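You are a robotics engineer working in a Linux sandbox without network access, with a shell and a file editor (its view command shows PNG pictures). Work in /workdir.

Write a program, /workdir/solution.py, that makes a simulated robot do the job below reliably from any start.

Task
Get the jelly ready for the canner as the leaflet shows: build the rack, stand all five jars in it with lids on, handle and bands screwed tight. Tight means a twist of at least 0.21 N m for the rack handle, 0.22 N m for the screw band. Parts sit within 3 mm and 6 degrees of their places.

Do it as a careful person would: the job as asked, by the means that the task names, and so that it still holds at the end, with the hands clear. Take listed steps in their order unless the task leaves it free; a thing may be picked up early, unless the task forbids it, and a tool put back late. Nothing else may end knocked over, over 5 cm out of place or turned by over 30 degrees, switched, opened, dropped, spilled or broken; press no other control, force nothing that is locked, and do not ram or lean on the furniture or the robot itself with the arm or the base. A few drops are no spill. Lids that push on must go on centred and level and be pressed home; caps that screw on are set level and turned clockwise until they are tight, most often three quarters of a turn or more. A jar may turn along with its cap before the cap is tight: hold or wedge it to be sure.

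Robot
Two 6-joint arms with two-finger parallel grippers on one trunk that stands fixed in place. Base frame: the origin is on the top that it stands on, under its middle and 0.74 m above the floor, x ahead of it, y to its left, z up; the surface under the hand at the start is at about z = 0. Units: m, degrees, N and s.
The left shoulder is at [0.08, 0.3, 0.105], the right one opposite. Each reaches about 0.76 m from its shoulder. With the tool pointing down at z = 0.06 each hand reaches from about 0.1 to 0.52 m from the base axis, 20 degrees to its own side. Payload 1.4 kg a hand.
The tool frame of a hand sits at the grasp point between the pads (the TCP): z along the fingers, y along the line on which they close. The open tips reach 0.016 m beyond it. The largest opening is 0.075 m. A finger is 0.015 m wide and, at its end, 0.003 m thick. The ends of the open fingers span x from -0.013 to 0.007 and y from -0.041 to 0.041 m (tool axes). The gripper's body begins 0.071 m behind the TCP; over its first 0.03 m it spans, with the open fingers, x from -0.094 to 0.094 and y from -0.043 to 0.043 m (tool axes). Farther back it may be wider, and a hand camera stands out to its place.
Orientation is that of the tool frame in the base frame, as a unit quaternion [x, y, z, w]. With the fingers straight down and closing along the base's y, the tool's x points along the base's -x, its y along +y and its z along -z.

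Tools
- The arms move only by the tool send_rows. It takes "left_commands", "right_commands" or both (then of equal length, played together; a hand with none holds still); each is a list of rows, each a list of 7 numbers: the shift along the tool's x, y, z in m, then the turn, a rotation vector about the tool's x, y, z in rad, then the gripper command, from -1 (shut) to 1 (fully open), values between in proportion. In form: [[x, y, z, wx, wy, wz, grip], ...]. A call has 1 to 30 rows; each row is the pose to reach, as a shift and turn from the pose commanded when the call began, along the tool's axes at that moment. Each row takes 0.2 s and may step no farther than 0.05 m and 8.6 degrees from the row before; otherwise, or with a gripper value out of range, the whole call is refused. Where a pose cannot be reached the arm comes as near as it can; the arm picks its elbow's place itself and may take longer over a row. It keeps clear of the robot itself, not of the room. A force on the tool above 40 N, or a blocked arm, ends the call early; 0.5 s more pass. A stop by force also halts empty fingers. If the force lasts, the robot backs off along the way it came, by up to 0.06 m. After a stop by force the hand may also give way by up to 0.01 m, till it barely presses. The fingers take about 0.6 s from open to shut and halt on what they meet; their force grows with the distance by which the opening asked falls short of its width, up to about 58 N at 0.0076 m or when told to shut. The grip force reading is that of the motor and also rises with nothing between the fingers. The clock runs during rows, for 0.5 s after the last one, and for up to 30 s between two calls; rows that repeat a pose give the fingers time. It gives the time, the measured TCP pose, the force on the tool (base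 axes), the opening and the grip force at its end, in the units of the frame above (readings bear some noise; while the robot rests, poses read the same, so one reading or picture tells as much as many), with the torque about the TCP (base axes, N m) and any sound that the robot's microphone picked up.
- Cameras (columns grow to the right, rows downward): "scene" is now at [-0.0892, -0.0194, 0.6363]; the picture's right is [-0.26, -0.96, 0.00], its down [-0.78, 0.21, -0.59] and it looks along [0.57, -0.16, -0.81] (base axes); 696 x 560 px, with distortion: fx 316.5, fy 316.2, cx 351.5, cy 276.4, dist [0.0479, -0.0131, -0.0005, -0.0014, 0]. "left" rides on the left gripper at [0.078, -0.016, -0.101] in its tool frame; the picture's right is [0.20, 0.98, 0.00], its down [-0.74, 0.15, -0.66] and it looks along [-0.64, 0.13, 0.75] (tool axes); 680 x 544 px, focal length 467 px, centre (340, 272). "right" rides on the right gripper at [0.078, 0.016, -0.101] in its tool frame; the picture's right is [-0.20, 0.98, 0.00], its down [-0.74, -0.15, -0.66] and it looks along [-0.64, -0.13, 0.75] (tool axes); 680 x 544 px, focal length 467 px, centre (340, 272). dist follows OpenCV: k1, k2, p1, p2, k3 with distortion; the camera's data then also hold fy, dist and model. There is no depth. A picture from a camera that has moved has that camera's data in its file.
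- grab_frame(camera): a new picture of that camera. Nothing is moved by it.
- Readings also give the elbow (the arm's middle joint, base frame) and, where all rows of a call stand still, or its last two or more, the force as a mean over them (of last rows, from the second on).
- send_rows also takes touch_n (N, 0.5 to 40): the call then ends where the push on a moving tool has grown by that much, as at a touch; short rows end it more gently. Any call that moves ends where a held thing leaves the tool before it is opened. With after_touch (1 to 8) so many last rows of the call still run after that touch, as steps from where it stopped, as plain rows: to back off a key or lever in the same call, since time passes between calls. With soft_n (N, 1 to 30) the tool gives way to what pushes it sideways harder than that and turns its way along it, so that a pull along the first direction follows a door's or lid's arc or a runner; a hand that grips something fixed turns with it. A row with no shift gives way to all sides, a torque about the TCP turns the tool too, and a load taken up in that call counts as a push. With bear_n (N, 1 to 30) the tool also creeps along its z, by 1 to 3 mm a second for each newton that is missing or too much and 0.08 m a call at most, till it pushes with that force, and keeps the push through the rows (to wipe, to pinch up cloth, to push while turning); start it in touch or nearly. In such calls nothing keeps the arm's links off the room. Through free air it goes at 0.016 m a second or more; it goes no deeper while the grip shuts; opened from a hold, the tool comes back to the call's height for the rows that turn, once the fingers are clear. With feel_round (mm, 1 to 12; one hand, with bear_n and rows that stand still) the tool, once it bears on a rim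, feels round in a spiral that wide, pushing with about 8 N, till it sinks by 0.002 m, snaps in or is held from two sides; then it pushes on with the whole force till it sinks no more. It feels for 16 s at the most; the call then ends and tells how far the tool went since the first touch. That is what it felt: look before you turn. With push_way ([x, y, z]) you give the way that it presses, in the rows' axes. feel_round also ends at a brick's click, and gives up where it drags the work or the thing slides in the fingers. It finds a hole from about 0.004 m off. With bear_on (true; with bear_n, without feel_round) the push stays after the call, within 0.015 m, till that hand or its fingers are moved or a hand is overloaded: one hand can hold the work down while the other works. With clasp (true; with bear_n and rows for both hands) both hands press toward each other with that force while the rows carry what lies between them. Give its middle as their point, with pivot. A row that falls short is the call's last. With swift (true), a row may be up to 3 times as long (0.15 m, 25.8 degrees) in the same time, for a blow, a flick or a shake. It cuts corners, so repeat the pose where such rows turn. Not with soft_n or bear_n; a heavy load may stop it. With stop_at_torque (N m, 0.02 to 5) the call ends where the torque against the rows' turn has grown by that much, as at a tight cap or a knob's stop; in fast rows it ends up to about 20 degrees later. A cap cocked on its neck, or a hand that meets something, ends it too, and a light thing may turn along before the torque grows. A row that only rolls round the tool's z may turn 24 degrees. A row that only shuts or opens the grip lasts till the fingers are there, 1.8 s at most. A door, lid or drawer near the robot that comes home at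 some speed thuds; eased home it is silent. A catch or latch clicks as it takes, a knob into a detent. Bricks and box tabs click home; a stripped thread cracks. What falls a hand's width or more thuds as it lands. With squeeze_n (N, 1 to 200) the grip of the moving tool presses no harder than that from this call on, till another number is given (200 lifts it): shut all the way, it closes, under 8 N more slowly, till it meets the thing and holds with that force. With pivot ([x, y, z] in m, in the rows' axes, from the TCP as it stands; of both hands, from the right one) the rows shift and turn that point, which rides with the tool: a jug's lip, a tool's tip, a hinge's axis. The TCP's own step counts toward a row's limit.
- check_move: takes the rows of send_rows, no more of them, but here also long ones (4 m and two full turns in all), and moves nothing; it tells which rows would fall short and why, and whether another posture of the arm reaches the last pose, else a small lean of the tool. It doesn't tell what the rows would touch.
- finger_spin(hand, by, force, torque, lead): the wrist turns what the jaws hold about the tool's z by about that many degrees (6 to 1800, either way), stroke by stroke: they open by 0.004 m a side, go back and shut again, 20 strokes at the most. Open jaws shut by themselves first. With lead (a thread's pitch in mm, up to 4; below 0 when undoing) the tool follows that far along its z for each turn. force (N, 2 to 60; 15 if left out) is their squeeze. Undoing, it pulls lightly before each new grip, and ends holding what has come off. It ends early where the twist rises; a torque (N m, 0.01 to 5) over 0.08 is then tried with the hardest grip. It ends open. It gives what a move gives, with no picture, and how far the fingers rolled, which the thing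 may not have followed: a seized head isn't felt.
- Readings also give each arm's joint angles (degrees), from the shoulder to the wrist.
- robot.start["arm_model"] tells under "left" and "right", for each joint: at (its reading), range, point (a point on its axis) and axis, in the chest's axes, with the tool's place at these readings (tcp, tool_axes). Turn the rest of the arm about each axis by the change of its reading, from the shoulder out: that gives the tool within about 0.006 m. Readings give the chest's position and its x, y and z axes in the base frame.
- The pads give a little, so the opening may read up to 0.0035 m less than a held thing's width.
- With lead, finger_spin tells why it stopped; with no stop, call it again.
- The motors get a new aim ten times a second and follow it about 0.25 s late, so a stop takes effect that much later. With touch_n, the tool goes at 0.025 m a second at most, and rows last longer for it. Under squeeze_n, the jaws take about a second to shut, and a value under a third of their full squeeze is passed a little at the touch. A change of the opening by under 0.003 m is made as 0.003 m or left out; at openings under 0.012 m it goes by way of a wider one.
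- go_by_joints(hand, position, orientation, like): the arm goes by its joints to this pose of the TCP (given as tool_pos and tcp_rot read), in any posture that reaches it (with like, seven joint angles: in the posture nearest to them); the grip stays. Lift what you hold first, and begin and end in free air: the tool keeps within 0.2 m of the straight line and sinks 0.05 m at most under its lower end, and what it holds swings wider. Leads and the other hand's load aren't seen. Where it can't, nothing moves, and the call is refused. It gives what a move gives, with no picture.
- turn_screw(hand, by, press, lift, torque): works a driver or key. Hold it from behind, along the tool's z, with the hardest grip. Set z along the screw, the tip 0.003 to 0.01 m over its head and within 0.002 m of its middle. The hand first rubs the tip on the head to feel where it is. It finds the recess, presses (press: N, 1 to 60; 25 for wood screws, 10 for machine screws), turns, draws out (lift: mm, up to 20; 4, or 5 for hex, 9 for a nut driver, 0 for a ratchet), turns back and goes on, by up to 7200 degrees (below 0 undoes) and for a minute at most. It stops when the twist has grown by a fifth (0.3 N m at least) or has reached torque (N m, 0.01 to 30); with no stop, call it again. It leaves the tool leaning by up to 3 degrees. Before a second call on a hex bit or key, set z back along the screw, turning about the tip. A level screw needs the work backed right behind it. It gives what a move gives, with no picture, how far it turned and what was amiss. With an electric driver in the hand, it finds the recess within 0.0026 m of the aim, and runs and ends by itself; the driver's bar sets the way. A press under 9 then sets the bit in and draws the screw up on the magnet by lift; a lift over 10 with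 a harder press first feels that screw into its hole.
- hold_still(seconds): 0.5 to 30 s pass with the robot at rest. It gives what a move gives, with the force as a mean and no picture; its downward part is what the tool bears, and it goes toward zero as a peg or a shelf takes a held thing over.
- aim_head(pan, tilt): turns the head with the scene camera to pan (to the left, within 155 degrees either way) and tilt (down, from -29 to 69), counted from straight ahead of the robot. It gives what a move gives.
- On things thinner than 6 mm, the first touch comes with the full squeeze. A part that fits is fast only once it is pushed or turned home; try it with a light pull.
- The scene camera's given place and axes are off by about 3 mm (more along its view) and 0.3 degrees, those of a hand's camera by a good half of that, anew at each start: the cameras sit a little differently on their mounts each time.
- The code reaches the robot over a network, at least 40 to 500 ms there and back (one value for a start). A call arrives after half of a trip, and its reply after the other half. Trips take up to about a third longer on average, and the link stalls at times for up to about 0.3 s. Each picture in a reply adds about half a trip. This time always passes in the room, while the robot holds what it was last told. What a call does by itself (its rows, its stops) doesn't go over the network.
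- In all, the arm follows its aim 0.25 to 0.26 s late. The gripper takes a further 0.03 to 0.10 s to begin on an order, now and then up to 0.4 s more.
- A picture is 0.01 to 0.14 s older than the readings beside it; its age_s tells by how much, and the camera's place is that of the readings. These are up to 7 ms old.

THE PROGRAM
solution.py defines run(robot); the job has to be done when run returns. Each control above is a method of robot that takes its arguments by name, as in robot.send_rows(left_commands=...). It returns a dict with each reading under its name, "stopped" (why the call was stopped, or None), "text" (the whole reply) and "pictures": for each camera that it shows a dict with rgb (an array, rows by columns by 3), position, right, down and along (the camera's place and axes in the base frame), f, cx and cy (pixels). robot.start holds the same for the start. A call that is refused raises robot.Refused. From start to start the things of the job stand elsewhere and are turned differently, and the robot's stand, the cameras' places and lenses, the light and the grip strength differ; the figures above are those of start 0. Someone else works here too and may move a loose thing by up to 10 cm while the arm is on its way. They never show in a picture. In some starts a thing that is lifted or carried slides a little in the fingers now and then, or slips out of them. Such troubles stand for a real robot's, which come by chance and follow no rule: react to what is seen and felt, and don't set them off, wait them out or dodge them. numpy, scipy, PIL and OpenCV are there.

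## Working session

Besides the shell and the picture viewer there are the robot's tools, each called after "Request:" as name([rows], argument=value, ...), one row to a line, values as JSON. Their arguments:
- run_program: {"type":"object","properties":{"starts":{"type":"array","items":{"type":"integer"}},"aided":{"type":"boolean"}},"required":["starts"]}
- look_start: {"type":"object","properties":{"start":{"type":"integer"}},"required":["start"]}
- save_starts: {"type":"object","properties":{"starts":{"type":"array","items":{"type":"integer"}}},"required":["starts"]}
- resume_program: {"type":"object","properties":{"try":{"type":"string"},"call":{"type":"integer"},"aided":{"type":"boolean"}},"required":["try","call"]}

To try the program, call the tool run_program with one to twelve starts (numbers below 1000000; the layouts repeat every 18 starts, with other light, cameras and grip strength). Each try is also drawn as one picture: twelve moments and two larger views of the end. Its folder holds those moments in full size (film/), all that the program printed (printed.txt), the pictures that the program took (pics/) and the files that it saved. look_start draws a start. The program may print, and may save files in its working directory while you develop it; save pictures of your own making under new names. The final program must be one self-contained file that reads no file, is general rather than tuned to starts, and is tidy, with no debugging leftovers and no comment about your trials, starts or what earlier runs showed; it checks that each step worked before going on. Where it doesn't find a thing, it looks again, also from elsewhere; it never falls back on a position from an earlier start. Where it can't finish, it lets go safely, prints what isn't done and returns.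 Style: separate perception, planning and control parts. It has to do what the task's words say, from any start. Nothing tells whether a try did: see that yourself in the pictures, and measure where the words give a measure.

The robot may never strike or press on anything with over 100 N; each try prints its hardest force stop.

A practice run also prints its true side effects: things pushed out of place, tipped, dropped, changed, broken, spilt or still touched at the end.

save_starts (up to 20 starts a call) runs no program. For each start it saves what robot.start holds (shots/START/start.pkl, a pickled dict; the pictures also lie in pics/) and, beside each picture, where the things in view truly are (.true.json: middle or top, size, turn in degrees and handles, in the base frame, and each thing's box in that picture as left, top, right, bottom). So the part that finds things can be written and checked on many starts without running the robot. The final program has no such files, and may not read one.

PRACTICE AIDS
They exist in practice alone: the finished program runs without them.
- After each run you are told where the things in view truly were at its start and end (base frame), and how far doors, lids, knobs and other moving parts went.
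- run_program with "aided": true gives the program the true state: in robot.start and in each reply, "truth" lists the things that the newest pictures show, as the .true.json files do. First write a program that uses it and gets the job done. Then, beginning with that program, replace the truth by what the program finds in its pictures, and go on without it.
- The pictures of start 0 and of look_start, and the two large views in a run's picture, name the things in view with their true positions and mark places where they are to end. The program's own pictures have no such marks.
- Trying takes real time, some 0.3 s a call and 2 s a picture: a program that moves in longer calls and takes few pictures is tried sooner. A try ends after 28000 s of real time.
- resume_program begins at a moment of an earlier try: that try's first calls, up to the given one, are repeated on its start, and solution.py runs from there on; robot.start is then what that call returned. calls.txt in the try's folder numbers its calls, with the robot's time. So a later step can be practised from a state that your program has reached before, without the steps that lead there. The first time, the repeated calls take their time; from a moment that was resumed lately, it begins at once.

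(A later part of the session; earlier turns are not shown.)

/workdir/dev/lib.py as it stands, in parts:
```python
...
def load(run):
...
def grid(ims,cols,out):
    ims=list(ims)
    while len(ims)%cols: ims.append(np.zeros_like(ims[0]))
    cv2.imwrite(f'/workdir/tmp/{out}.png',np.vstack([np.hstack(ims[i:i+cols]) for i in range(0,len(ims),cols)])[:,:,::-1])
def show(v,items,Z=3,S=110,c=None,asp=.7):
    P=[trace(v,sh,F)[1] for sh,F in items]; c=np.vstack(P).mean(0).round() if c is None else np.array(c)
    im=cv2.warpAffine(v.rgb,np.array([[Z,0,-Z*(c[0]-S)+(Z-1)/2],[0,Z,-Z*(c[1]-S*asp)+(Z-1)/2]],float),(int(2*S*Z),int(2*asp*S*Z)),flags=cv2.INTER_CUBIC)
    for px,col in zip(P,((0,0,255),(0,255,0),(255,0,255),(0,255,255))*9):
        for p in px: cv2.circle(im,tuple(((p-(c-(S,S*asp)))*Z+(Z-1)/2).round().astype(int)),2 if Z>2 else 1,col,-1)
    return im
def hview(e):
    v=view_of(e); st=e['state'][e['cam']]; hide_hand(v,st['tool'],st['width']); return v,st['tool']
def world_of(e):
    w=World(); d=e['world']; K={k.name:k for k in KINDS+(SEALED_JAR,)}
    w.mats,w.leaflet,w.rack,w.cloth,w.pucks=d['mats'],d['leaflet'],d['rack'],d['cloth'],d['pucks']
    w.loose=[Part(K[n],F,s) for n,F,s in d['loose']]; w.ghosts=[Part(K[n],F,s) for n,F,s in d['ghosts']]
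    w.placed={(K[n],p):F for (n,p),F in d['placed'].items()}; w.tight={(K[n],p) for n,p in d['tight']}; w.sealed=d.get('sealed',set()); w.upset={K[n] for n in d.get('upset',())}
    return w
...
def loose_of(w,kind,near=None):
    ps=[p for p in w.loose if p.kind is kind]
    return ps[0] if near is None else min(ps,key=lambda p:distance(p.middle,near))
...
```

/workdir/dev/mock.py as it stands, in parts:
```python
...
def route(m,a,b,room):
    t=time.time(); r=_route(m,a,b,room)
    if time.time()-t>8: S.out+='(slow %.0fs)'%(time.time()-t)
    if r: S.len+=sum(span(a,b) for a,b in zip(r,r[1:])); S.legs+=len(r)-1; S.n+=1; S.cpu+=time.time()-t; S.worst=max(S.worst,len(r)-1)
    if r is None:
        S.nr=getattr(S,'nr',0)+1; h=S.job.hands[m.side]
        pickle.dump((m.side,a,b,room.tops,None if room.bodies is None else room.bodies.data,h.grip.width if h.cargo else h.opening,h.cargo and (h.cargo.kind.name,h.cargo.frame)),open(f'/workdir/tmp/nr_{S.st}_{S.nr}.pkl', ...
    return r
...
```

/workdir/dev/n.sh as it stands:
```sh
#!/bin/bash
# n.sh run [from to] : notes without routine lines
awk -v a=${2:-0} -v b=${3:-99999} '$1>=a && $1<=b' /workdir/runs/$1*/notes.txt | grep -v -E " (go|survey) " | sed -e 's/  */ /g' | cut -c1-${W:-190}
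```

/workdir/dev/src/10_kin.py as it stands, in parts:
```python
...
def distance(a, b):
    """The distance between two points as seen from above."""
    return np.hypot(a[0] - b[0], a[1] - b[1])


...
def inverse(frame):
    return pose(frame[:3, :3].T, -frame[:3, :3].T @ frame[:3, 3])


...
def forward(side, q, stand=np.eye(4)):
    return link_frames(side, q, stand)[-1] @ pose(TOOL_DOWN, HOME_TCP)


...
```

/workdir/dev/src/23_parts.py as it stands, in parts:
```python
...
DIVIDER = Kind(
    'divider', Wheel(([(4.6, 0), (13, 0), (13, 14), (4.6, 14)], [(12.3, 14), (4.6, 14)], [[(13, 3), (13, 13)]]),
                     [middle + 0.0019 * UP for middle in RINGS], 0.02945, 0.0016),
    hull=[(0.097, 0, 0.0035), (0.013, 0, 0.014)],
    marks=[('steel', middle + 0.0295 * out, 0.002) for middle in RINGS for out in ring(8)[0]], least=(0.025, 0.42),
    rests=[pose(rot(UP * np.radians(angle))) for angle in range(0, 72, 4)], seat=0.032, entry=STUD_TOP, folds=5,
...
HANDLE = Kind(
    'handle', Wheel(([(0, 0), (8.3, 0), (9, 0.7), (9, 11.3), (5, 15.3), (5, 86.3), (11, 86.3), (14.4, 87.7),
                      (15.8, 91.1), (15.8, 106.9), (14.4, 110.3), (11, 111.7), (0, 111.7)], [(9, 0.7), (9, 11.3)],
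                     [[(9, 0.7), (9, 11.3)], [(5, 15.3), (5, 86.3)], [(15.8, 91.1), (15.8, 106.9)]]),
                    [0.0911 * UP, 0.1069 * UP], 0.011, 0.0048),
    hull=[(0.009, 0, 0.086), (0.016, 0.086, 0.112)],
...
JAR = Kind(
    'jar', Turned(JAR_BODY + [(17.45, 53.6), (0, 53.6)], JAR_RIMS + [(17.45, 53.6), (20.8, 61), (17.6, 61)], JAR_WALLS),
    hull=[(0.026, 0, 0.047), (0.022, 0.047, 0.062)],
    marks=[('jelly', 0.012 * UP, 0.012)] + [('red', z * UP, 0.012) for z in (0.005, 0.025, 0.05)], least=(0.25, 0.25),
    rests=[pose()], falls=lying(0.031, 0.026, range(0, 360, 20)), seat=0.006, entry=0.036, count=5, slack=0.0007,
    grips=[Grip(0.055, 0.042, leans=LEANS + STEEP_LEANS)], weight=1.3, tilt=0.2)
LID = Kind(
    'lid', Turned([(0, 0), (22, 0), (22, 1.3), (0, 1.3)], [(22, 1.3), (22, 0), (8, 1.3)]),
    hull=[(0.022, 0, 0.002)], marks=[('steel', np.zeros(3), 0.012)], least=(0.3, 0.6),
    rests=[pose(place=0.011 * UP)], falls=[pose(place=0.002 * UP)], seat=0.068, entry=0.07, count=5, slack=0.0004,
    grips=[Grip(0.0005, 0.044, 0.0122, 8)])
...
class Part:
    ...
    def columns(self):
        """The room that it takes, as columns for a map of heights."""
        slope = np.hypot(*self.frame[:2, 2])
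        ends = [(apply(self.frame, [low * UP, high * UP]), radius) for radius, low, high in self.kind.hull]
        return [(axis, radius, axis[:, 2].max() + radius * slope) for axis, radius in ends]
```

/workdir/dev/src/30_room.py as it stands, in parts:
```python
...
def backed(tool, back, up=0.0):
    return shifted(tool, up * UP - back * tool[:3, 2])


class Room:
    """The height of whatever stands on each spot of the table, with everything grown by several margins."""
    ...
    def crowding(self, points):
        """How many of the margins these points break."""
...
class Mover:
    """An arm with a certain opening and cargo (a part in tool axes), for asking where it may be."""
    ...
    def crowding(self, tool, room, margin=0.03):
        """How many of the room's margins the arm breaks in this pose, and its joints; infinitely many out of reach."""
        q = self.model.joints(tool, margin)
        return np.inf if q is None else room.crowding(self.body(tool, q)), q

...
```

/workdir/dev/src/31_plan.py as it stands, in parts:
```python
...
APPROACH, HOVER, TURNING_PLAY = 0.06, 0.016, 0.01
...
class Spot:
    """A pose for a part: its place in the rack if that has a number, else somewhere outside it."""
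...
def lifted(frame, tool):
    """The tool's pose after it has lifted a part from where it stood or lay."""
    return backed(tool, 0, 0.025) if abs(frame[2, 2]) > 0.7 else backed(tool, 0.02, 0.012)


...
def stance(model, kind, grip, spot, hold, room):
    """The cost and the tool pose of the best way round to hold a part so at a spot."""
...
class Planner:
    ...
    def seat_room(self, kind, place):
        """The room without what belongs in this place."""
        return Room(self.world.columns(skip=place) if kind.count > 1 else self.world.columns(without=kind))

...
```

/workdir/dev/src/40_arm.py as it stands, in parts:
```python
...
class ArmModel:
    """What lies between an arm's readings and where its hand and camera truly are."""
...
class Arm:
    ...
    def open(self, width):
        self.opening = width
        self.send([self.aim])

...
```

```bash
cd /workdir; for s in 0 8 11 12 14; do echo "== $s"; grep -E "SETBACK" runs/040_start$s/notes.txt | cut -c1-220; done; echo; W=170 dev/n.sh 040_start11 0 420 | tail -50
```

```text
== 0
  295 #136 p37 SETBACK the right arm finds no free way go:1991 < aim_at:2115 < put_in:2183 < patched:2678 < install:2380 < attempt:2522
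  403 #187 p48 SETBACK the lid doesn't sit well check_seat:2401 < install:2381 < attempt:2522
  737 #368 p96 SETBACK the band or its place doesn't show aim_at:2126 < trials:2650 < patched:2679 < install:2380 < attempt:2522
  777 #384 p99 SETBACK the band is not where it was take:2034 < install:2375 < attempt:2522
  816 #406 p107 SETBACK the band or its place doesn't show aim_at:2126 < trials:2650 < patched:2679 < install:2380 < attempt:2522
  879 #437 p116 SETBACK the band or its place doesn't show aim_at:2126 < trials:2650 < patched:2679 < install:2380 < attempt:2522
== 8
  333 #179 p46 SETBACK the lid doesn't go into its place put_in:2187 < patched:2678 < install:2380 < attempt:2522
  427 #242 p64 SETBACK the band or its place doesn't show aim_at:2126 < trials:2650 < patched:2679 < install:2380 < attempt:2522
  497 #276 p73 SETBACK the band or its place doesn't show aim_at:2126 < trials:2650 < patched:2679 < install:2380 < attempt:2522
  537 #292 p76 SETBACK the band is not where it was take:2034 < install:2375 < attempt:2522
  586 #317 p84 SETBACK the band or its place doesn't show aim_at:2126 < trials:2650 < patched:2679 < install:2380 < attempt:2522
== 11
  214 #113 p35 SETBACK the handle is not where it was take:2034 < install:2375 < attempt:2522
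  348 #183 p53 SETBACK the right arm finds no free way go:1991 < aim_at:2115 < put_in:2183 < patched:2678 < install:2380 < attempt:2522
  605 #345 p91 SETBACK the band or its place doesn't show aim_at:2126 < trials:2650 < patched:2679 < install:2380 < attempt:2522
  662 #377 p100 SETBACK the band or its place doesn't show aim_at:2126 < trials:2650 < patched:2679 < install:2380 < attempt:2522
  698 #395 p103 SETBACK the band is not where it was take:2034 < install:2375 < attempt:2522
  728 #416 p111 SETBACK the band or its place doesn't show aim_at:2126 < trials:2650 < patched:2679 < install:2380 < attempt:2522
== 12
  177 #74 p23 SETBACK the right arm finds no free way go:1991 < aim_at:2115 < put_in:2183 < patched:2678 < install:2380 < attempt:2522
  219 #90 p27 SETBACK the divider is not where it was take:2034 < install:2375 < attempt:2522
  332 #138 p39 SETBACK the handle is not where it was take:2034 < install:2375 < attempt:2522
  925 #408 p99 SETBACK the band or its place doesn't show aim_at:2126 < trials:2650 < patched:2679 < install:2380 < attempt:2522
  973 #425 p102 SETBACK the band is not where it was take:2034 < install:2375 < attempt:2522
 1021 #447 p110 SETBACK the band or its place doesn't show aim_at:2126 < trials:2650 < patched:2679 < install:2380 < attempt:2522
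 1097 #483 p119 SETBACK the band or its place doesn't show aim_at:2126 < trials:2650 < patched:2679 < install:2380 < attempt:2522
== 14
  300 #162 p43 SETBACK the lid doesn't sit well check_seat:2401 < install:2381 < attempt:2522
  385 #210 p51 SETBACK the lid doesn't go into its place put_in:2187 < patched:2678 < install:2380 < attempt:2522
  450 #246 p58 SETBACK the lid doesn't sit well check_seat:2401 < install:2381 < attempt:2522
  494 #269 p66 SETBACK the lid or its place doesn't show aim_at:2126 < put_in:2183 < patched:2678 < install:2380 < attempt:2522

 238 #120 p38 locate handle fit=0.86 (419,-294,9.0 t85) moved=(0.5 0.1 0.4|0.0 -0.0 0.1) T[han -0,+1 z-13 y-90 t85]
 242 #122 p38 shut width=9.10 miss=(-1.1 -0.8 -0.7|-0.0 -0.2 0.1) moved=(-1.2 -0.0 -4.3|-0.0 0.7 -0.3)
 248 #125 p39 in hand handle fit=0.82 moved=(0.2 0.1 0.6|-0.0 -0.5 -0.0)
 252 #127 p39 set down (355,-410,22.4 t91) T[han -2,+2 z-1 y173 t87]
 256 #131 p40 HOP handle right grip0 lean75 from (355,-412,24.0 t90) to None (430,-303,0.0 t0) cost 9.2 q[-45 39 -12 -17 -10 44]
 267 #134 p41 locate handle fit=0.68 (354,-408,17.9 t86) moved=(-1.4 4.0 -6.1|-4.2 0.0 -0.1) T[han -1,-1 z-5 y168 t85]
 270 #136 p42 locate handle fit=0.69 (354,-409,15.7 t85) moved=(0.4 -0.4 -2.2|-1.2 -0.0 0.2) T[han -1,-1 z-5 y168 t85]
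 274 #138 p42 shut width=30.90 miss=(-0.5 0.5 1.1|0.1 0.3 0.2) moved=(-0.1 0.7 -2.1|-0.1 -0.1 -0.2)
 285 #142 p43 in hand handle fit=0.79 moved=(-0.0 0.2 0.6|-0.0 0.1 0.0)
 289 #144 p43 set down (432,-303,-1.8 t0) T[han +1,+2 z0 y-157 t1]
 292 #148 p44 HOP handle right grip0 lean15 from (430,-303,0.0 t0) to 0 (345,-167,46.0 t0) cost 0.2 q[ 0 17 -1 -31 0 0]
 301 #152 p45 locate handle fit=0.71 (431,-301,-0.1 t1) moved=(1.2 1.9 -0.1|0.1 -1.2 -0.0) T[han -0,+1 z0 y-157 t0]
 303 #154 p46 locate handle fit=0.74 (431,-301,0.3 t0) moved=(-0.2 0.3 0.4|0.2 0.2 0.0) T[han -1,+1 z0 y-157 t0]
 307 #156 p46 shut width=30.70 miss=(0.3 -0.1 0.0|0.0 -0.2 0.1) moved=(-0.2 -0.1 -0.9|0.0 0.2 -0.1)
 312 #160 p47 in hand handle fit=0.80 moved=(-0.1 -0.7 2.5|0.4 -0.4 -0.1)
 312 #160 p47 rack fit=0.75 moved=(2.3 0.8 0.8|0.0 0.3 0.3)
 312 #160 p47 aim miss=(3.2 0.3 -0.0|-0.2 0.8 -0.2)
 314 #162 p48 in hand handle fit=0.80 moved=(-0.0 -0.0 0.7|-0.1 0.5 0.0)
 314 #162 p48 rack fit=0.76 moved=(-0.9 0.6 0.2|0.0 0.4 0.1)
 314 #162 p48 aim miss=(0.3 0.5 -0.0|-0.0 -0.7 -0.0)
 320 #166 p48 trim n=4 miss=[-0.09 -0.31]
 324 #167 p48 lowered sunk=4.85 off=[-1.99 -0.52] T[han -0,+1 z51 y-130 t0]
 327 #170 p49 in hand handle fit=0.76 moved=(-2.4 0.2 -0.5|0.0 -1.4 -0.0)
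 327 #170 p49 plate n=16 moved=(-0.6 0.8 -0.1|-0.1 -0.0 0.1)
 327 #170 p49 turned on foot=[0.2 -0.5 -3.3] T[han -0,+1 z51 y160 t0]
 331 #174 p50 rack fit=0.62 moved=(0.4 -1.1 0.8|0.3 0.3 -0.2)
 331 #174 p50 racked fit=0.73 moved=(0.8 -1.0 0.3|0.1 -0.2 -0.0)
 331 #174 p50 SEATED handle place=0 off=(0.8 -0.9 0.3|0.1 -0.2 -0.0) T[han +0,+1 z51 y160 t0] T[pla +0,+1 z0 y-94 t0]
 331 #175 p51 HOP jar right grip0 lean-30 from (397,113,8.0 t0) to 0 (412,-169,6.0 t0) cost 2.8 q[ 64 49 -33 -26 29 -109]
 341 #178 p52 locate jar fit=0.73 (397,113,8.5 t0) moved=(-0.8 -0.1 0.5|-0.1 -0.0 0.0) T[jel +0,+2 z8 y-90 t0]
 343 #180 p53 locate jar fit=0.67 (396,114,8.7 t0) moved=(-0.2 0.7 0.2|-0.1 -0.0 0.0) T[jel +1,+1 z8 y-90 t0]
 346 #182 p53 shut width=42.10 miss=(-0.4 -0.0 1.3|0.4 0.0 -0.1) moved=(0.6 0.1 1.7|-0.4 -0.5 0.3)
 348 #183 p53 SETBACK the right arm finds no free way go:1991 < aim_at:2115 < put_in:2183 < patched:2678 < install:2380 < attempt:2522
 359 #187 p54 in hand jar fit=0.72 moved=(0.7 0.2 -0.4|-0.0 0.1 -0.0)
 364 #189 p54 set down (129,-47,1.6 t1) T[jel +2,+4 z0 y90 t0]
 378 #197 p55 HOP jar right grip0 lean-0 from (130,-48,0.0 t0) to 0 (412,-169,6.0 t0) cost 0.0 q[ 75 9 19 -28 0 -5]
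 391 #201 p56 locate jar fit=0.71 (131,-47,1.0 t0) moved=(1.5 1.4 1.0|-0.1 0.0 0.0) T[jel +0,+3 z0 y90 t0]
 392 #203 p57 locate jar fit=0.72 (132,-46,0.7 t0) moved=(0.6 0.5 -0.3|-0.0 -0.0 0.0) T[jel -0,+2 z0 y90 t0]
 396 #205 p57 shut width=42.10 miss=(-0.2 -0.3 1.0|-0.0 -0.1 -0.2) moved=(-0.3 -0.4 -0.6|0.2 -0.1 0.3)
 403 #209 p58 in hand jar fit=0.66 moved=(0.2 -0.3 -0.4|0.4 0.1 -0.0)
 403 #209 p58 rack fit=0.81 moved=(-0.5 -0.3 -0.3|0.0 0.3 -0.1)
 403 #209 p58 aim miss=(-0.2 0.8 -0.0|0.5 0.1 0.0)
 406 #210 p58 trim n=1 miss=[-0.53 -0.50]
 409 #211 p58 lowered sunk=8.67 off=[-0.73 0.69] T[jel +1,+2 z25 y56 t1]
 412 #213 p58 slid above=1.37
 415 #217 p59 rack fit=0.51 moved=(0.6 0.3 0.2|-0.4 0.7 0.1)
 415 #217 p59 racked fit=0.65 moved=(-0.0 -0.1 1.0|0.1 -0.3 0.0)
 415 #217 p59 SEATED jar place=0 off=(-0.0 -0.1 1.0|0.1 -0.3 0.0) T[jel +0,+1 z6 y57 t0] T[pla -66,+5 z0 y-94 t0]
 415 #218 p60 HOP lid right grip0 lean-0 from (322,25,19.0 t0) to 0 (413,-169,68.0 t0) cost 0.1 q[ 52 46 -28 -18 0 -8]
 419 #220 p61 locate lid fit=0.80 (322,25,18.4 t0) moved=(-0.4 -0.0 -0.6|-0.0 0.2 -0.0) T[lid +0,+2 z17 y-90 t0]
```

```bash
cd /workdir; W=200 dev/n.sh 040_start0 270 300 | tail -8; W=200 dev/n.sh 040_start12 120 345; cat > tmp/a1.py <<'E'
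exec(open('/workdir/dev/lib.py').read())
log,P=load('040_start11')
e=P[53]; w=world_of(e); st=e['state']['right']
print(st.keys(), np.degrees(st['q']), st['width'])
print([(p.kind.name,p.frame[:3,3]) for p in w.loose])
E
python3 tmp/a1.py
```

```text
 273 #126 p34 plate n=16 moved=(-1.1 -0.7 0.1|0.0 0.2 -0.2)
 273 #126 p34 racked fit=0.81 moved=(0.7 -1.2 1.5|0.2 0.1 -0.0)
 273 #126 p34 SEATED handle place=0 off=(0.1 -1.4 1.5|0.2 -0.1 -0.0) T[han -0,+2 z51 y-160 t0] T[pla -0,+2 z0 y8 t0]
 273 #127 p35 HOP jar right grip0 lean-30 from (400,115,8.0 t0) to 4 (368,-242,6.0 t0) cost 2.9 q[ 64 50 -35 -25 29 -109]
 286 #131 p36 locate jar fit=0.81 (401,111,8.2 t0) moved=(0.6 -4.1 0.2|-0.3 0.2 0.0) T[jel -4,+4 z8 y-90 t0]
 288 #133 p37 locate jar fit=0.74 (401,111,8.3 t0) moved=(0.1 0.5 0.1|-0.4 0.1 -0.0) T[jel -4,+4 z8 y-90 t0]
 293 #135 p37 shut width=42.20 miss=(-0.3 -1.5 -1.0|-0.1 0.4 -0.1) moved=(2.3 1.5 3.7|0.0 -1.2 0.2)
 295 #136 p37 SETBACK the right arm finds no free way go:1991 < aim_at:2115 < put_in:2183 < patched:2678 < install:2380 < attempt:2522
 126 #52 p19 in hand spacer fit=0.90 moved=(-0.1 -0.3 1.4|0.2 0.5 -0.1)
 126 #52 p19 plate n=34 moved=(-1.9 -0.2 0.2|-0.1 -0.0 0.0)
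 126 #52 p19 aim miss=(-2.3 0.4 0.0|0.0 -0.2 0.1)
 135 #56 p19 trim n=4 miss=[-0.04 0.25]
 138 #57 p19 lowered sunk=8.22 off=[0.20 1.05] T[spa +1,-0 z44 y-7 t1]
 143 #59 p19 slid above=0.42
 148 #63 p20 plate n=47 moved=(0.1 0.8 -0.1|0.1 -0.0 0.1)
 148 #63 p20 racked fit=0.68 moved=(-0.3 0.3 0.4|0.1 0.1 0.0)
 148 #63 p20 SEATED spacer place=0 off=(0.4 -0.1 0.4|-0.0 -0.1 0.0) T[spa +2,-1 z6 y-9 t0] T[pla +2,-1 z0 y-90 t0]
 148 #64 p21 HOP divider right grip0 lean-0 from (348,-274,8.0 t0) to 0 (298,21,32.0 t0) cost 0.7 q[ 3 17 18 -34 0 15]
 168 #69 p22 locate divider fit=0.79 (349,-275,9.0 t0) moved=(1.5 -0.9 1.0|0.0 -0.1 -0.2) T[div +7,-0 z8 y-90 t0]
 170 #71 p23 locate divider fit=0.78 (349,-275,9.6 t0) moved=(-0.1 -0.5 0.6|-0.0 -0.1 0.0) T[div +7,+0 z8 y-90 t0]
 176 #73 p23 shut width=24.70 miss=(0.0 0.5 -0.2|0.1 0.1 -0.1) moved=(-0.0 -1.0 -0.7|0.0 -0.1 0.0)
 177 #74 p23 SETBACK the right arm finds no free way go:1991 < aim_at:2115 < put_in:2183 < patched:2678 < install:2380 < attempt:2522
 187 #78 p24 in hand divider fit=0.66 moved=(-0.4 0.4 0.4|-0.1 -0.1 0.0)
 193 #80 p24 set down (340,-209,8.3 t0) T[div +6,+1 z8 y-89 t0]
 207 #86 p25 HOP divider right grip0 lean10 from (340,-209,8.0 t0) to 0 (298,21,32.0 t0) cost 0.8 q[ 19 9 27 -45 -3 -17]
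 216 #88 p26 locate divider fit=0.56 (347,-212,9.3 t0) moved=(7.4 -3.5 1.3|-0.0 0.1 0.5) T[div +9,+0 z8 y-91 t0]
 219 #90 p27 locate divider fit=0.19 (349,-203,11.5 t0) moved=(1.5 9.3 2.3|0.0 -0.3 0.0) T[div -34,-56 z8 y-92 t0]
 219 #90 p27 SETBACK the divider is not where it was take:2034 < install:2375 < attempt:2522
 229 #93 p28 HOP divider right grip0 lean20 from (307,-257,8.0 t0) to 0 (298,21,32.0 t0) cost 1.1 q[ 11 -10 46 -56 4 11]
 238 #95 p29 locate divider fit=0.60 (307,-258,8.8 t1) moved=(0.1 -1.9 0.8|-0.3 0.5 -0.5) T[div +7,-1 z8 y-92 t0]
 240 #97 p30 locate divider fit=0.59 (308,-259,8.7 t1) moved=(0.4 -0.2 -0.0|-0.4 0.4 -0.1) T[div +7,-0 z8 y-92 t0]
 246 #99 p30 shut width=25.30 miss=(-0.2 -1.1 -0.3|-0.2 0.1 -0.1) moved=(-0.0 0.5 -0.4|0.3 0.1 0.2)
 254 #103 p31 in hand divider fit=0.64 moved=(0.3 0.4 0.5|0.1 0.2 0.5)
 254 #103 p31 plate n=28 moved=(1.6 -0.1 0.2|0.1 -0.1 -0.2)
 254 #103 p31 aim miss=(2.5 1.3 -0.0|0.4 -0.2 0.3)
 256 #105 p32 in hand divider fit=0.66 moved=(0.3 -0.0 -0.4|0.3 0.1 0.3)
 256 #105 p32 plate n=26 moved=(-0.0 -0.5 0.7|0.1 -0.0 0.1)
 256 #105 p32 aim miss=(0.6 -0.0 -0.0|0.2 0.2 0.6)
 265 #109 p32 trim n=4 miss=[-0.32 0.12]
 269 #110 p32 lowered sunk=8.01 off=[-0.99 -0.96] T[div +1,+6 z42 y-16 t1]
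 272 #112 p32 slid above=0.68
 277 #116 p33 plate n=28 moved=(-0.1 -0.3 -0.4|-0.0 -0.0 0.0)
 277 #116 p33 racked fit=0.64 moved=(0.1 -0.6 0.3|0.2 -0.6 0.3)
 277 #116 p33 SEATED divider place=0 off=(-0.4 0.4 0.3|-0.5 0.3 0.3) T[div +2,+6 z32 y-18 t0] T[pla +0,+0 z0 y-90 t0]
 277 #117 p34 HOP handle right grip0 lean-30 from (455,-441,10.1 t81) to None (250,-104,0.0 t0) cost 9.0 q[ -3 -8 58 -95 28 25]
 294 #120 p35 locate handle fit=0.90 (447,-448,9.4 t81) moved=(-7.4 -7.6 -0.7|-0.4 0.8 -5.1) T[han +4,+5 z-12 y-106 t80]
 297 #122 p36 locate handle fit=0.88 (433,-462,9.4 t81) moved=(-14.3 -14.0 -0.0|-1.4 1.3 -10.9) T[han +10,+12 z-12 y-106 t80]
 304 #125 p36 shut width=33.70 miss=(1.4 0.7 1.2|-0.1 -0.3 0.1) moved=(-0.3 -0.8 -0.3|0.0 0.1 -0.1)
 314 #129 p37 in hand handle fit=0.39 moved=(-6.0 0.4 -5.1|-0.5 -4.2 -0.3)
 314 #129 p37 in hand handle fit=0.47 moved=(-12.8 0.3 -11.2|-0.4 -9.2 -0.3)
 320 #131 p37 set down (249,-103,0.6 t1) T[han +7,+14 z0 y-74 t19]
 324 #135 p38 HOP handle right grip0 lean15 from (250,-104,0.0 t0) to 0 (300,20,46.0 t0) cost 0.2 q[ 46 -4 23 -34 -1 -4]
 332 #138 p39 locate handle fit=0.21 (265,-91,1.3 t1) moved=(14.5 12.1 1.3|1.0 0.3 -0.0) T[han +179,+44 z-9 y50 t86]
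 332 #138 p39 SETBACK the handle is not where it was take:2034 < install:2375 < attempt:2522
 344 #142 p40 HOP handle right grip2 lean90 from (391,-8,9.9 t86) to None (224,-269,24.0 t90) cost 15.1 q[ 34 44 -23 -22 3 73]
dict_keys(['tool', 'q', 'cam', 'width', 'values', 'cargo']) [  66.278   49.128  -37.744  -18.88    28.268 -105.729] 0.0577
[('jar', array([0.397, 0.113, 0.009])), ('jar', array([0.398, 0.202, 0.008])), ('jar', array([0.506, 0.105, 0.008])), ('jar', array([0.501, 0.014, 0.008])), ('jar', array([0.474, 0.202, 0.008])), ('band', array([0.251, 0.13 , 0.008])), ('band', array([0.12 , 0.026, 0.   ])), ('band', array([ 0.241, -0.361,  0.008])), ('band', array([ 0.243, -0.551,  0.008])), ('band', array([ 0.15 , -0.484,  0.   ])), ('lid', array([0.322, 0.113, 0.019])), ('lid', array([0.322, 0.201, 0.019])), ('lid', array([0.247, 0.202, 0.019])), ('lid', array([0.397, 0.024, 0.019])), ('lid', array([0.322, 0.025, 0.019]))]
```

```bash
cd /workdir; cat >> dev/lib.py <<'E'
def model_of(e,side):
    st=e['state'][side]; vals=st['values'].copy(); vals[6:12]=0
    m=ArmModel(side,inverse(st['tool'])@st['cam'],np.radians([0,25,-14.5,-10.3,0,0]),vals)
    m.stand=st['tool']@inverse(forward(side,st['q']))
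    return m
E
cat > tmp/a1.py <<'E'
exec(open('/workdir/dev/lib.py').read())
import time
for run,pn,kind,place,lean in (('040_start11',53,JAR,0,-30),('040_start0',37,JAR,4,-30),('040_start12',23,DIVIDER,0,0)):
    log,P=load(run)
    e=P[pn]; w=world_of(e); st=e['state']['right']; m=model_of(e,'right')
    part=min([p for p in w.loose if p.kind is kind],key=lambda p:distance(p.middle,st['tool'][:3,3]))
    tool=backed(st['tool'],-0.03); w.loose.remove(part)
    cargo=Part(kind,inverse(tool)@part.frame); grip=kind.grips[0]
    start=lifted(part.frame,tool)
    pl=Planner(w,{'right':m},Counter()); room=pl.seat_room(kind,place)
    seat=w.rack@w.seat(kind,place)
    cost,t2=stance(m,kind,grip,Spot(seat,place),inverse(cargo.frame),room)
    goal=backed(t2,0,kind.entry-kind.seat+HOVER)
    mv=Mover(m,grip.width,cargo); R=Room(w.columns())
    print(run,cost,[ (c,np.degrees(q).round()) for c,q in (mv.crowding(x,R,-.1) for x in (start,goal))])
    for k in range(3):
        t=time.time(); r=mv.route(start,goal,R); print(r and len(r),time.time()-t)
log,P=load('040_start12')
ims=[]
for pn in (35,36):
    e=P[pn]; v,tool=hview(e); w=world_of(P[pn+1] if pn==35 else e); h=loose_of(w,HANDLE)
    ims.append(show(v,[(HANDLE.shape,h.frame)],Z=1,S=340,c=(340,272),asp=.8))
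grid(ims,2,'o')
E
python3 tmp/a1.py
```

```text
040_start11 0.5647108637541869 [(0, array([  65.,   50.,  -39.,  -19.,   28., -108.])), (0, array([  2.,  28.,  -7., -12., -29.,  74.]))]
None 0.8839080333709717
None 0.8178410530090332
None 0.921947717666626
040_start0 0.4104095802503184 [(0, array([  62.,   50.,  -39.,  -21.,   27., -110.])), (0, array([-10.,  25.,  -0.,  -9., -27.,  61.]))]
None 0.783674955368042
None 0.9183046817779541
None 0.8956239223480225
040_start12 0.9722889537450419 [(4, array([  3.,  15.,  13., -28.,   0.,  15.])), (0, array([ 48.,  34., -21., -12.,  -1.,  60.]))]
None 3.47456431388855
None 3.595353841781616
None 3.31300687789917
```

View /workdir/tmp/o.png

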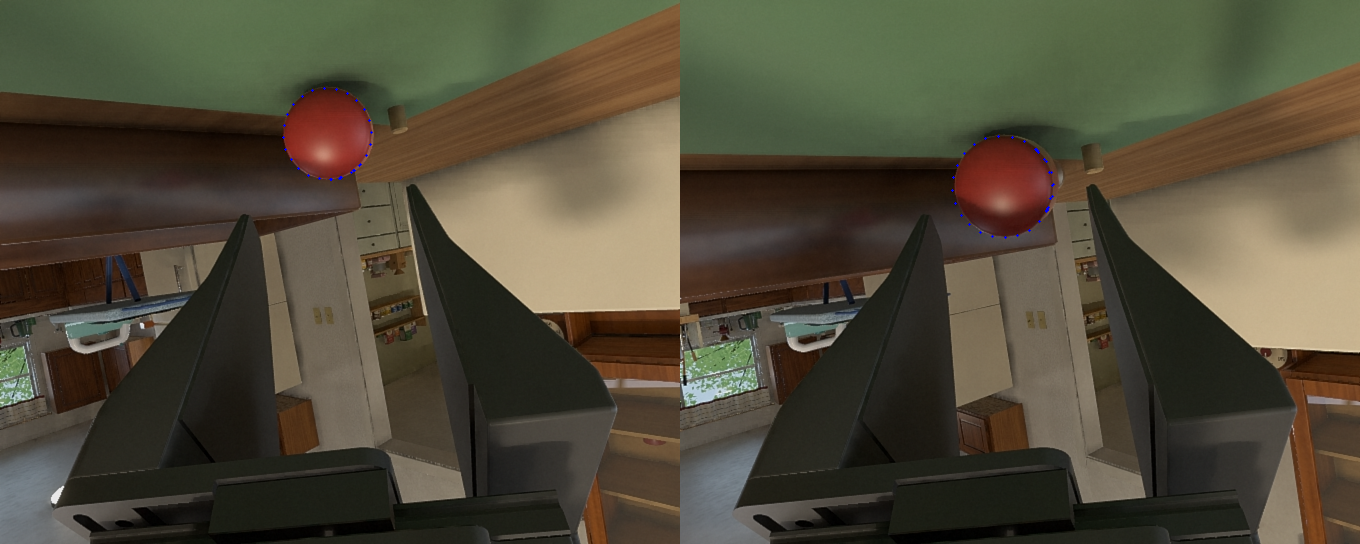

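```bash
cd /workdir; W=150 dev/n.sh 040_start0 368 404; echo; W=150 dev/n.sh 040_start8 255 334; echo;  W=150 dev/n.sh 040_start14 270 301; echo; grep -hE "SEATED lid" runs/039*/notes.txt runs/040*/notes.txt | sed -e 's/  */ /g' | cut -c1-150 | awk '{$2="";$3="";$4="";$5="";print}' | head -70
```

```text
 370 #169 p43 rack fit=0.52 moved=(-0.4 0.7 1.4|0.2 0.2 0.3)
 370 #169 p43 racked fit=0.74 moved=(-0.1 -0.0 0.2|0.0 0.0 0.0)
 370 #169 p43 SEATED jar place=4 off=(-0.1 0.0 0.2|0.0 0.0 0.0) T[jel +0,+1 z6 y-164 t0] T[pla -47,+48 z0 y8 t0]
 370 #170 p44 HOP lid right grip0 lean-0 from (324,25,19.0 t0) to 4 (369,-241,68.0 t0) cost 0.2 q[ 46 41 -19 -21 0 56]
 376 #172 p45 locate lid fit=0.84 (325,24,17.9 t0) moved=(1.5 -1.4 -1.1|0.2 0.4 -0.0) T[lid -3,+3 z17 y-90 t0]
 378 #174 p46 locate lid fit=0.86 (327,24,18.3 t0) moved=(1.5 -0.2 0.5|0.2 0.2 0.0) T[lid -5,+3 z17 y-90 t0]
 384 #176 p46 shut width=42.70 miss=(-0.4 0.3 1.4|-0.0 0.1 -0.1) moved=(-0.2 -0.6 -2.9|-0.2 -0.1 0.4)
 391 #180 p47 in hand lid fit=0.78 moved=(-0.1 0.2 -0.4|0.1 0.3 -0.0)
 391 #180 p47 racked fit=0.71 moved=(1.8 -0.6 0.8|0.1 0.1 0.0)
 391 #180 p47 aim miss=(0.6 -1.6 0.0|0.1 -0.3 0.3)
 395 #182 p47 trim n=2 miss=[-0.13 -0.33]
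 398 #183 p47 lowered sunk=-2.92 off=[-0.03 0.13] T[lid -1,+2 z71 y-75 t1]
 403 #187 p48 racked fit=0.80 moved=(-2.1 3.7 -1.6|0.0 0.1 0.0)
 403 #187 p48 SEATED lid place=4 off=(-0.2 4.2 -1.6|0.1 0.1 0.0) T[lid -2,+4 z66 y-76 t0] T[jel -2,+3 z6 y-167 t0]
 403 #187 p48 SETBACK the lid doesn't sit well check_seat:2401 < install:2381 < attempt:2522

 256 #131 p36 locate jar fit=0.71 (403,564,11.0 t1) moved=(-2.6 -5.4 3.0|0.2 -0.5 0.0) T[jel -6,+1 z8 y-90 t0]
 258 #133 p37 locate jar fit=0.77 (403,564,10.7 t1) moved=(-0.0 0.8 -0.3|0.2 -0.5 -0.0) T[jel -6,+1 z8 y-90 t0]
 262 #135 p37 shut width=42.70 miss=(0.2 0.6 1.5|0.1 -0.1 0.1) moved=(-0.2 -0.4 -0.3|-0.1 0.1 -0.1)
 268 #138 p38 in hand jar fit=0.74 moved=(-0.2 0.0 -0.4|0.1 0.3 0.0)
 268 #138 p38 rack fit=0.50 moved=(2.4 -0.3 1.8|-0.3 -0.2 0.1)
 268 #138 p38 aim miss=(0.3 -1.4 0.0|-0.1 0.8 0.2)
 271 #140 p38 trim n=2 miss=[0.50 -0.55]
 274 #141 p38 lowered sunk=9.10 off=[-3.7 -0.2] T[jel -7,+1 z25 y-160 t2]
 278 #143 p38 slid above=0.04
 281 #147 p39 rack fit=0.51 moved=(-2.1 0.2 -0.9|-0.1 0.6 -0.6)
 281 #147 p39 racked fit=0.65 moved=(0.4 -0.1 0.8|0.1 -0.1 -0.0)
 281 #147 p39 SEATED jar place=1 off=(0.1 -0.4 0.8|-0.1 -0.1 -0.0) T[jel -4,+2 z6 y-161 t0] T[pla +45,-39 z0 y-93 t0]
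 281 #148 p40 HOP lid left grip0 lean-0 from (406,480,19.0 t0) to 1 (300,295,68.0 t0) cost 0.5 q[ 28 39 -16 -23 0 -2]
 286 #150 p41 locate lid fit=0.86 (403,477,19.0 t0) moved=(-2.6 -3.0 -0.0|-0.1 0.1 -0.0) T[lid -6,+0 z17 y-90 t0]
 288 #152 p42 locate lid fit=0.87 (403,477,18.8 t0) moved=(0.4 0.6 -0.2|-0.2 -0.0 -0.0) T[lid -6,-0 z17 y-90 t0]
 292 #154 p42 shut width=42.70 miss=(-1.0 1.1 0.5|-0.1 0.1 0.2) moved=(0.0 -0.4 -3.1|0.1 0.0 -0.1)
 298 #157 p43 in hand lid fit=0.77 moved=(0.0 0.1 -1.0|0.0 -0.4 0.0)
 298 #157 p43 racked fit=0.64 moved=(1.8 0.6 0.4|-0.3 -0.0 -0.0)
 298 #157 p43 aim miss=(1.8 0.8 0.0|-0.1 -0.1 -0.0)
 302 #159 p43 trim n=2 miss=[-0.15 -0.36]
 305 #160 p43 lowered sunk=-4.97 off=[1.20 0.84] T[lid -6,+1 z73 y-31 t0]
 307 #163 p44 in hand lid fit=0.77 moved=(-0.4 0.0 0.5|0.0 -0.3 0.0)
 307 #163 p44 racked fit=0.65 moved=(0.0 0.6 0.4|-0.3 -0.1 0.0)
 307 #163 p44 aim miss=(0.4 0.6 0.0|-0.3 0.4 -0.0)
 311 #165 p44 trim n=2 miss=[0.10 0.03]
 314 #166 p44 lowered sunk=-4.36 off=[0.71 -0.06] T[lid -6,+0 z73 y-30 t0]
 316 #169 p45 in hand lid fit=0.81 moved=(0.2 -0.0 -0.2|0.0 0.3 0.0)
 316 #169 p45 racked fit=0.65 moved=(0.1 0.6 0.4|-0.3 -0.1 -0.0)
 316 #169 p45 aim miss=(1.2 1.9 0.0|0.5 0.2 0.0)
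 321 #172 p45 trim n=3 miss=[-0.20 -0.20]
 324 #173 p45 lowered sunk=-4.48 off=[1.00 0.84] T[lid -6,+1 z73 y-30 t1]
 327 #176 p46 in hand lid fit=0.79 moved=(0.1 -0.0 -0.1|-0.0 0.0 -0.0)
 327 #176 p46 racked fit=0.67 moved=(0.0 -1.4 0.4|-0.3 -0.1 -0.0)
 327 #176 p46 aim miss=(0.1 -1.0 0.0|-0.1 -0.1 0.1)
 329 #177 p46 trim n=1 miss=[-0.08 0.44]
 332 #178 p46 lowered sunk=-4.73 off=[0.50 -0.07] T[lid -6,+1 z73 y-31 t0]

 278 #147 p40 locate lid fit=0.87 (324,76,18.8 t0) moved=(-0.7 1.9 -0.2|-0.0 -0.1 0.0) T[lid -2,+1 z17 y-90 t0]
 280 #149 p41 locate lid fit=0.88 (324,77,19.7 t0) moved=(-0.3 0.8 1.0|0.1 -0.2 -0.0) T[lid -2,-0 z17 y-90 t0]
 285 #151 p41 shut width=42.80 miss=(0.4 -0.6 1.6|0.1 -0.2 -0.1) moved=(0.5 0.5 -1.8|0.0 -0.0 -0.0)
 290 #155 p42 in hand lid fit=0.82 moved=(0.3 0.0 -0.3|0.1 0.0 -0.0)
 290 #155 p42 racked fit=0.68 moved=(2.3 0.4 1.2|0.0 0.0 0.0)
 290 #155 p42 aim miss=(2.2 -1.0 -0.0|-0.2 0.4 0.1)
 294 #157 p42 trim n=2 miss=[-0.31 -0.16]
 296 #158 p42 lowered sunk=-1.34 off=[-0.20 -0.18] T[lid -2,-1 z70 y-125 t1]
 300 #162 p43 racked fit=0.15 moved=(-5.2 2.3 -1.3|0.0 -0.0 0.0)
 300 #162 p43 SEATED lid place=4 off=None T[lid -3,-11 z68 y-133 t0] T[jel -7,+2 z6 y79 t0]
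 300 #162 p43 SETBACK the lid doesn't sit well check_seat:2401 < install:2381 < attempt:2522

846     place=2 off=(0.3 -1.0 -0.4|-0.0 0.0 0.0) T[lid -3,-1 z66 y-97 t0] T[jel -3,-1 z6 y61 t0]
972     place=0 off=(-2.5 2.6 0.5|0.0 -0.1 0.0) T[lid -3,-1 z66 y-178 t0] T[jel -4,-1 z6 y142 t0]
1050     place=4 off=(-1.9 1.0 0.2|0.1 -0.0 -0.0) T[lid -4,-1 z66 y-161 t0] T[jel -4,-0 z6 y141 t0]
1090     place=3 off=(0.8 0.2 -1.1|-0.2 0.2 -0.0) T[lid -2,-2 z66 y-174 t0] T[jel -2,-2 z6 y-146 t0]
1211     place=1 off=(-1.3 0.8 -0.1|-0.1 0.0 0.0) T[lid -3,-1 z66 y7 t0] T[jel -3,-2 z6 y45 t0]
1257     place=0 off=None T[lid +1,-9 z63 y-152 t10] T[jel -5,-4 z6 y141 t0]
1306     place=0 off=(-1.1 0.6 0.6|0.0 -0.0 -0.0) T[lid -4,-2 z66 y-131 t0] T[jel -4,-1 z6 y138 t0]
788     place=3 off=(1.5 0.8 -1.1|0.0 0.0 -0.0) T[lid +7,+4 z66 y-171 t0] T[jel +7,+4 z6 y-63 t0]
832     place=0 off=(0.2 -0.2 -0.1|0.0 -0.0 0.0) T[lid +5,+3 z66 y-95 t0] T[jel +5,+3 z6 y148 t0]
882     place=2 off=(0.3 -1.2 -0.6|0.1 0.0 -0.0) T[lid +7,+2 z66 y-140 t0] T[jel +8,+3 z6 y-124 t0]
1032     place=4 off=(-0.2 0.0 -0.9|0.1 -0.1 -0.0) T[lid +5,+4 z66 y-163 t0] T[jel +6,+4 z6 y97 t0]
1066     place=1 off=(-1.0 -0.8 0.1|0.1 -0.1 -0.0) T[lid +4,+3 z66 y146 t0] T[jel +5,+2 z6 y-90 t0]
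1018     place=1 off=(0.7 0.0 -0.2|0.1 0.0 -0.0) T[lid +4,+4 z66 y-113 t0] T[jel +4,+4 z6 y-152 t0]
1050     place=3 off=(1.0 0.4 1.0|0.1 -0.1 -0.0) T[lid +8,+3 z66 y-135 t0] T[jel +7,+3 z6 y-157 t0]
1092     place=2 off=(0.4 -0.2 0.2|0.0 -0.0 -0.0) T[lid +3,+3 z66 y-112 t0] T[jel +3,+4 z6 y45 t0]
829     place=1 off=(-0.6 1.3 0.2|0.1 0.0 0.0) T[lid +5,+4 z64 y-112 t6] T[jel +7,-0 z6 y77 t0]
859     place=3 off=(3.6 1.6 3.7|0.0 -0.1 -0.0) T[lid +12,+2 z65 y-113 t4] T[jel +9,-0 z6 y-98 t0]
901     place=2 off=(2.0 0.7 0.8|0.0 -0.1 -0.0) T[lid +7,+2 z66 y-101 t0] T[jel +6,+1 z6 y-174 t0]
956     place=4 off=(1.5 0.5 0.9|-0.1 0.0 0.0) T[lid +8,+1 z65 y-92 t5] T[jel +10,+4 z6 y116 t0]
992     place=0 off=(-1.2 1.8 -0.8|0.0 -0.0 -0.0) T[lid +6,+7 z65 y-87 t4] T[jel +7,+4 z6 y125 t0]
775     place=3 off=(1.6 0.4 0.1|-0.1 0.0 0.0) T[lid +0,+3 z66 y-171 t0] T[jel +0,+3 z6 y179 t0]
809     place=4 off=(-0.2 1.7 -1.3|0.0 0.1 -0.0) T[lid -3,+4 z66 y-140 t0] T[jel -2,+4 z6 y-93 t0]
838     place=1 off=(-0.8 -0.2 -1.8|-0.0 0.1 -0.0) T[lid -3,+2 z66 y-63 t0] T[jel -3,+2 z6 y-18 t0]
880     place=0 off=(-0.9 -0.6 -0.9|-0.0 0.0 0.0) T[lid -1,+2 z66 y-2 t0] T[jel -1,+3 z6 y-132 t0]
911     place=2 off=(1.3 0.4 -0.5|0.0 -0.0 0.0) T[lid -2,+4 z66 y139 t0] T[jel -2,+4 z6 y-151 t0]
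403     place=4 off=(-0.2 4.2 -1.6|0.1 0.1 0.0) T[lid -2,+4 z66 y-76 t0] T[jel -2,+3 z6 y-167 t0]
458     place=4 off=(0.3 -1.6 1.8|-0.1 -0.1 0.0) T[lid -1,+1 z70 y-155 t0] T[jel -1,+1 z6 y-167 t0]
390     place=4 off=(0.3 1.2 -0.2|-0.0 0.0 0.0) T[lid -4,-1 z66 y-97 t0] T[jel -3,-1 z6 y-155 t0]
441     place=0 off=(-2.2 1.7 -1.0|-0.1 0.1 -0.0) T[lid -1,+2 z66 y-105 t0] T[jel -1,+1 z6 y57 t0]
652     place=0 off=(-0.1 -1.7 -1.1|-0.1 0.0 0.0) T[lid +3,-0 z66 y133 t0] T[jel +2,-0 z6 y33 t0]
300     place=4 off=None T[lid -3,-11 z68 y-133 t0] T[jel -7,+2 z6 y79 t0]
450     place=4 off=(-6.9 -2.8 4.4|0.1 0.0 0.0) T[lid +6,-1 z72 y-135 t0] T[jel -1,+1 z6 y79 t0]
332     place=0 off=(0.1 1.6 -0.9|0.0 -0.0 0.0) T[lid -1,-3 z66 y-21 t0] T[jel -2,-2 z6 y-160 t0]
332     place=1 off=(-2.1 -0.9 -0.1|0.1 0.0 0.0) T[lid +1,+0 z66 y-124 t0] T[jel +2,+0 z6 y151 t0]
361     place=0 off=(-1.3 0.9 -0.7|-0.0 0.0 -0.0) T[lid -3,-0 z66 y-81 t0] T[jel -2,-0 z6 y114 t0]
321     place=2 off=(0.4 0.7 -1.0|0.0 -0.1 -0.0) T[lid -3,-0 z66 y-44 t0] T[jel -3,-1 z6 y95 t0]
387     place=1 off=(-1.8 0.1 -1.0|-0.0 0.1 -0.0) T[lid -5,+0 z66 y-12 t0] T[jel -5,+1 z6 y-160 t0]
```

```bash
cd /workdir; W=150 dev/n.sh 040_start14 250 272 | tail -9; cat > tmp/a1.py <<'E'
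exec(open('/workdir/dev/lib.py').read())
log,P=load('040_start14')
ims=[]
for pn in (42,43):
    e=P[pn]; v,tool=hview(e); w=world_of(P[43]); J=w.rack@w.placed[JAR,4]
    print([ (t['name'],t['centre'],t['tilt']) for t in e['truth'] if distance(t['centre'],J[:3,3])<.03], J[:3,3])
    items=[(JAR.shape,J)]
    st=e['state'][e['cam']]
    if st['cargo']: items.append((LID.shape,tool@st['cargo'][1]))
    ims.append(show(v,items,Z=2,S=170,asp=.8))
grid(ims,2,'o')
E
python3 tmp/a1.py
```

```text
 251 #135 p37 lowered sunk=8.02 off=[-2.1 0.6] T[jel -0,+2 z26 y85 t1]
 254 #137 p37 slid above=0.02
 258 #141 p38 rack fit=0.52 moved=(0.2 0.1 -0.0|-0.5 0.4 -0.3)
 258 #141 p38 racked fit=0.66 moved=(-0.3 1.5 0.9|0.1 -0.2 0.0)
 258 #141 p38 SEATED jar place=4 off=(1.4 -0.5 0.9|-0.2 -0.0 0.0) T[jel +0,+2 z6 y84 t0] T[pla -41,-51 z0 y178 t0]
 258 #142 p39 HOP lid right grip0 lean10 from (325,75,19.0 t0) to 4 (393,-67,68.0 t0) cost 0.1 q[ 55 45 -28 -27 -1 -5]
[('flat jar lid', [0.392, -0.064, 0.084], 3), ('small jelly jar', [0.394, -0.066, 0.037], 0)] [ 0.396 -0.066  0.006]
[('flat jar lid', [0.393, -0.077, 0.07], 0), ('small jelly jar', [0.389, -0.064, 0.037], 0)] [ 0.396 -0.066  0.006]
```

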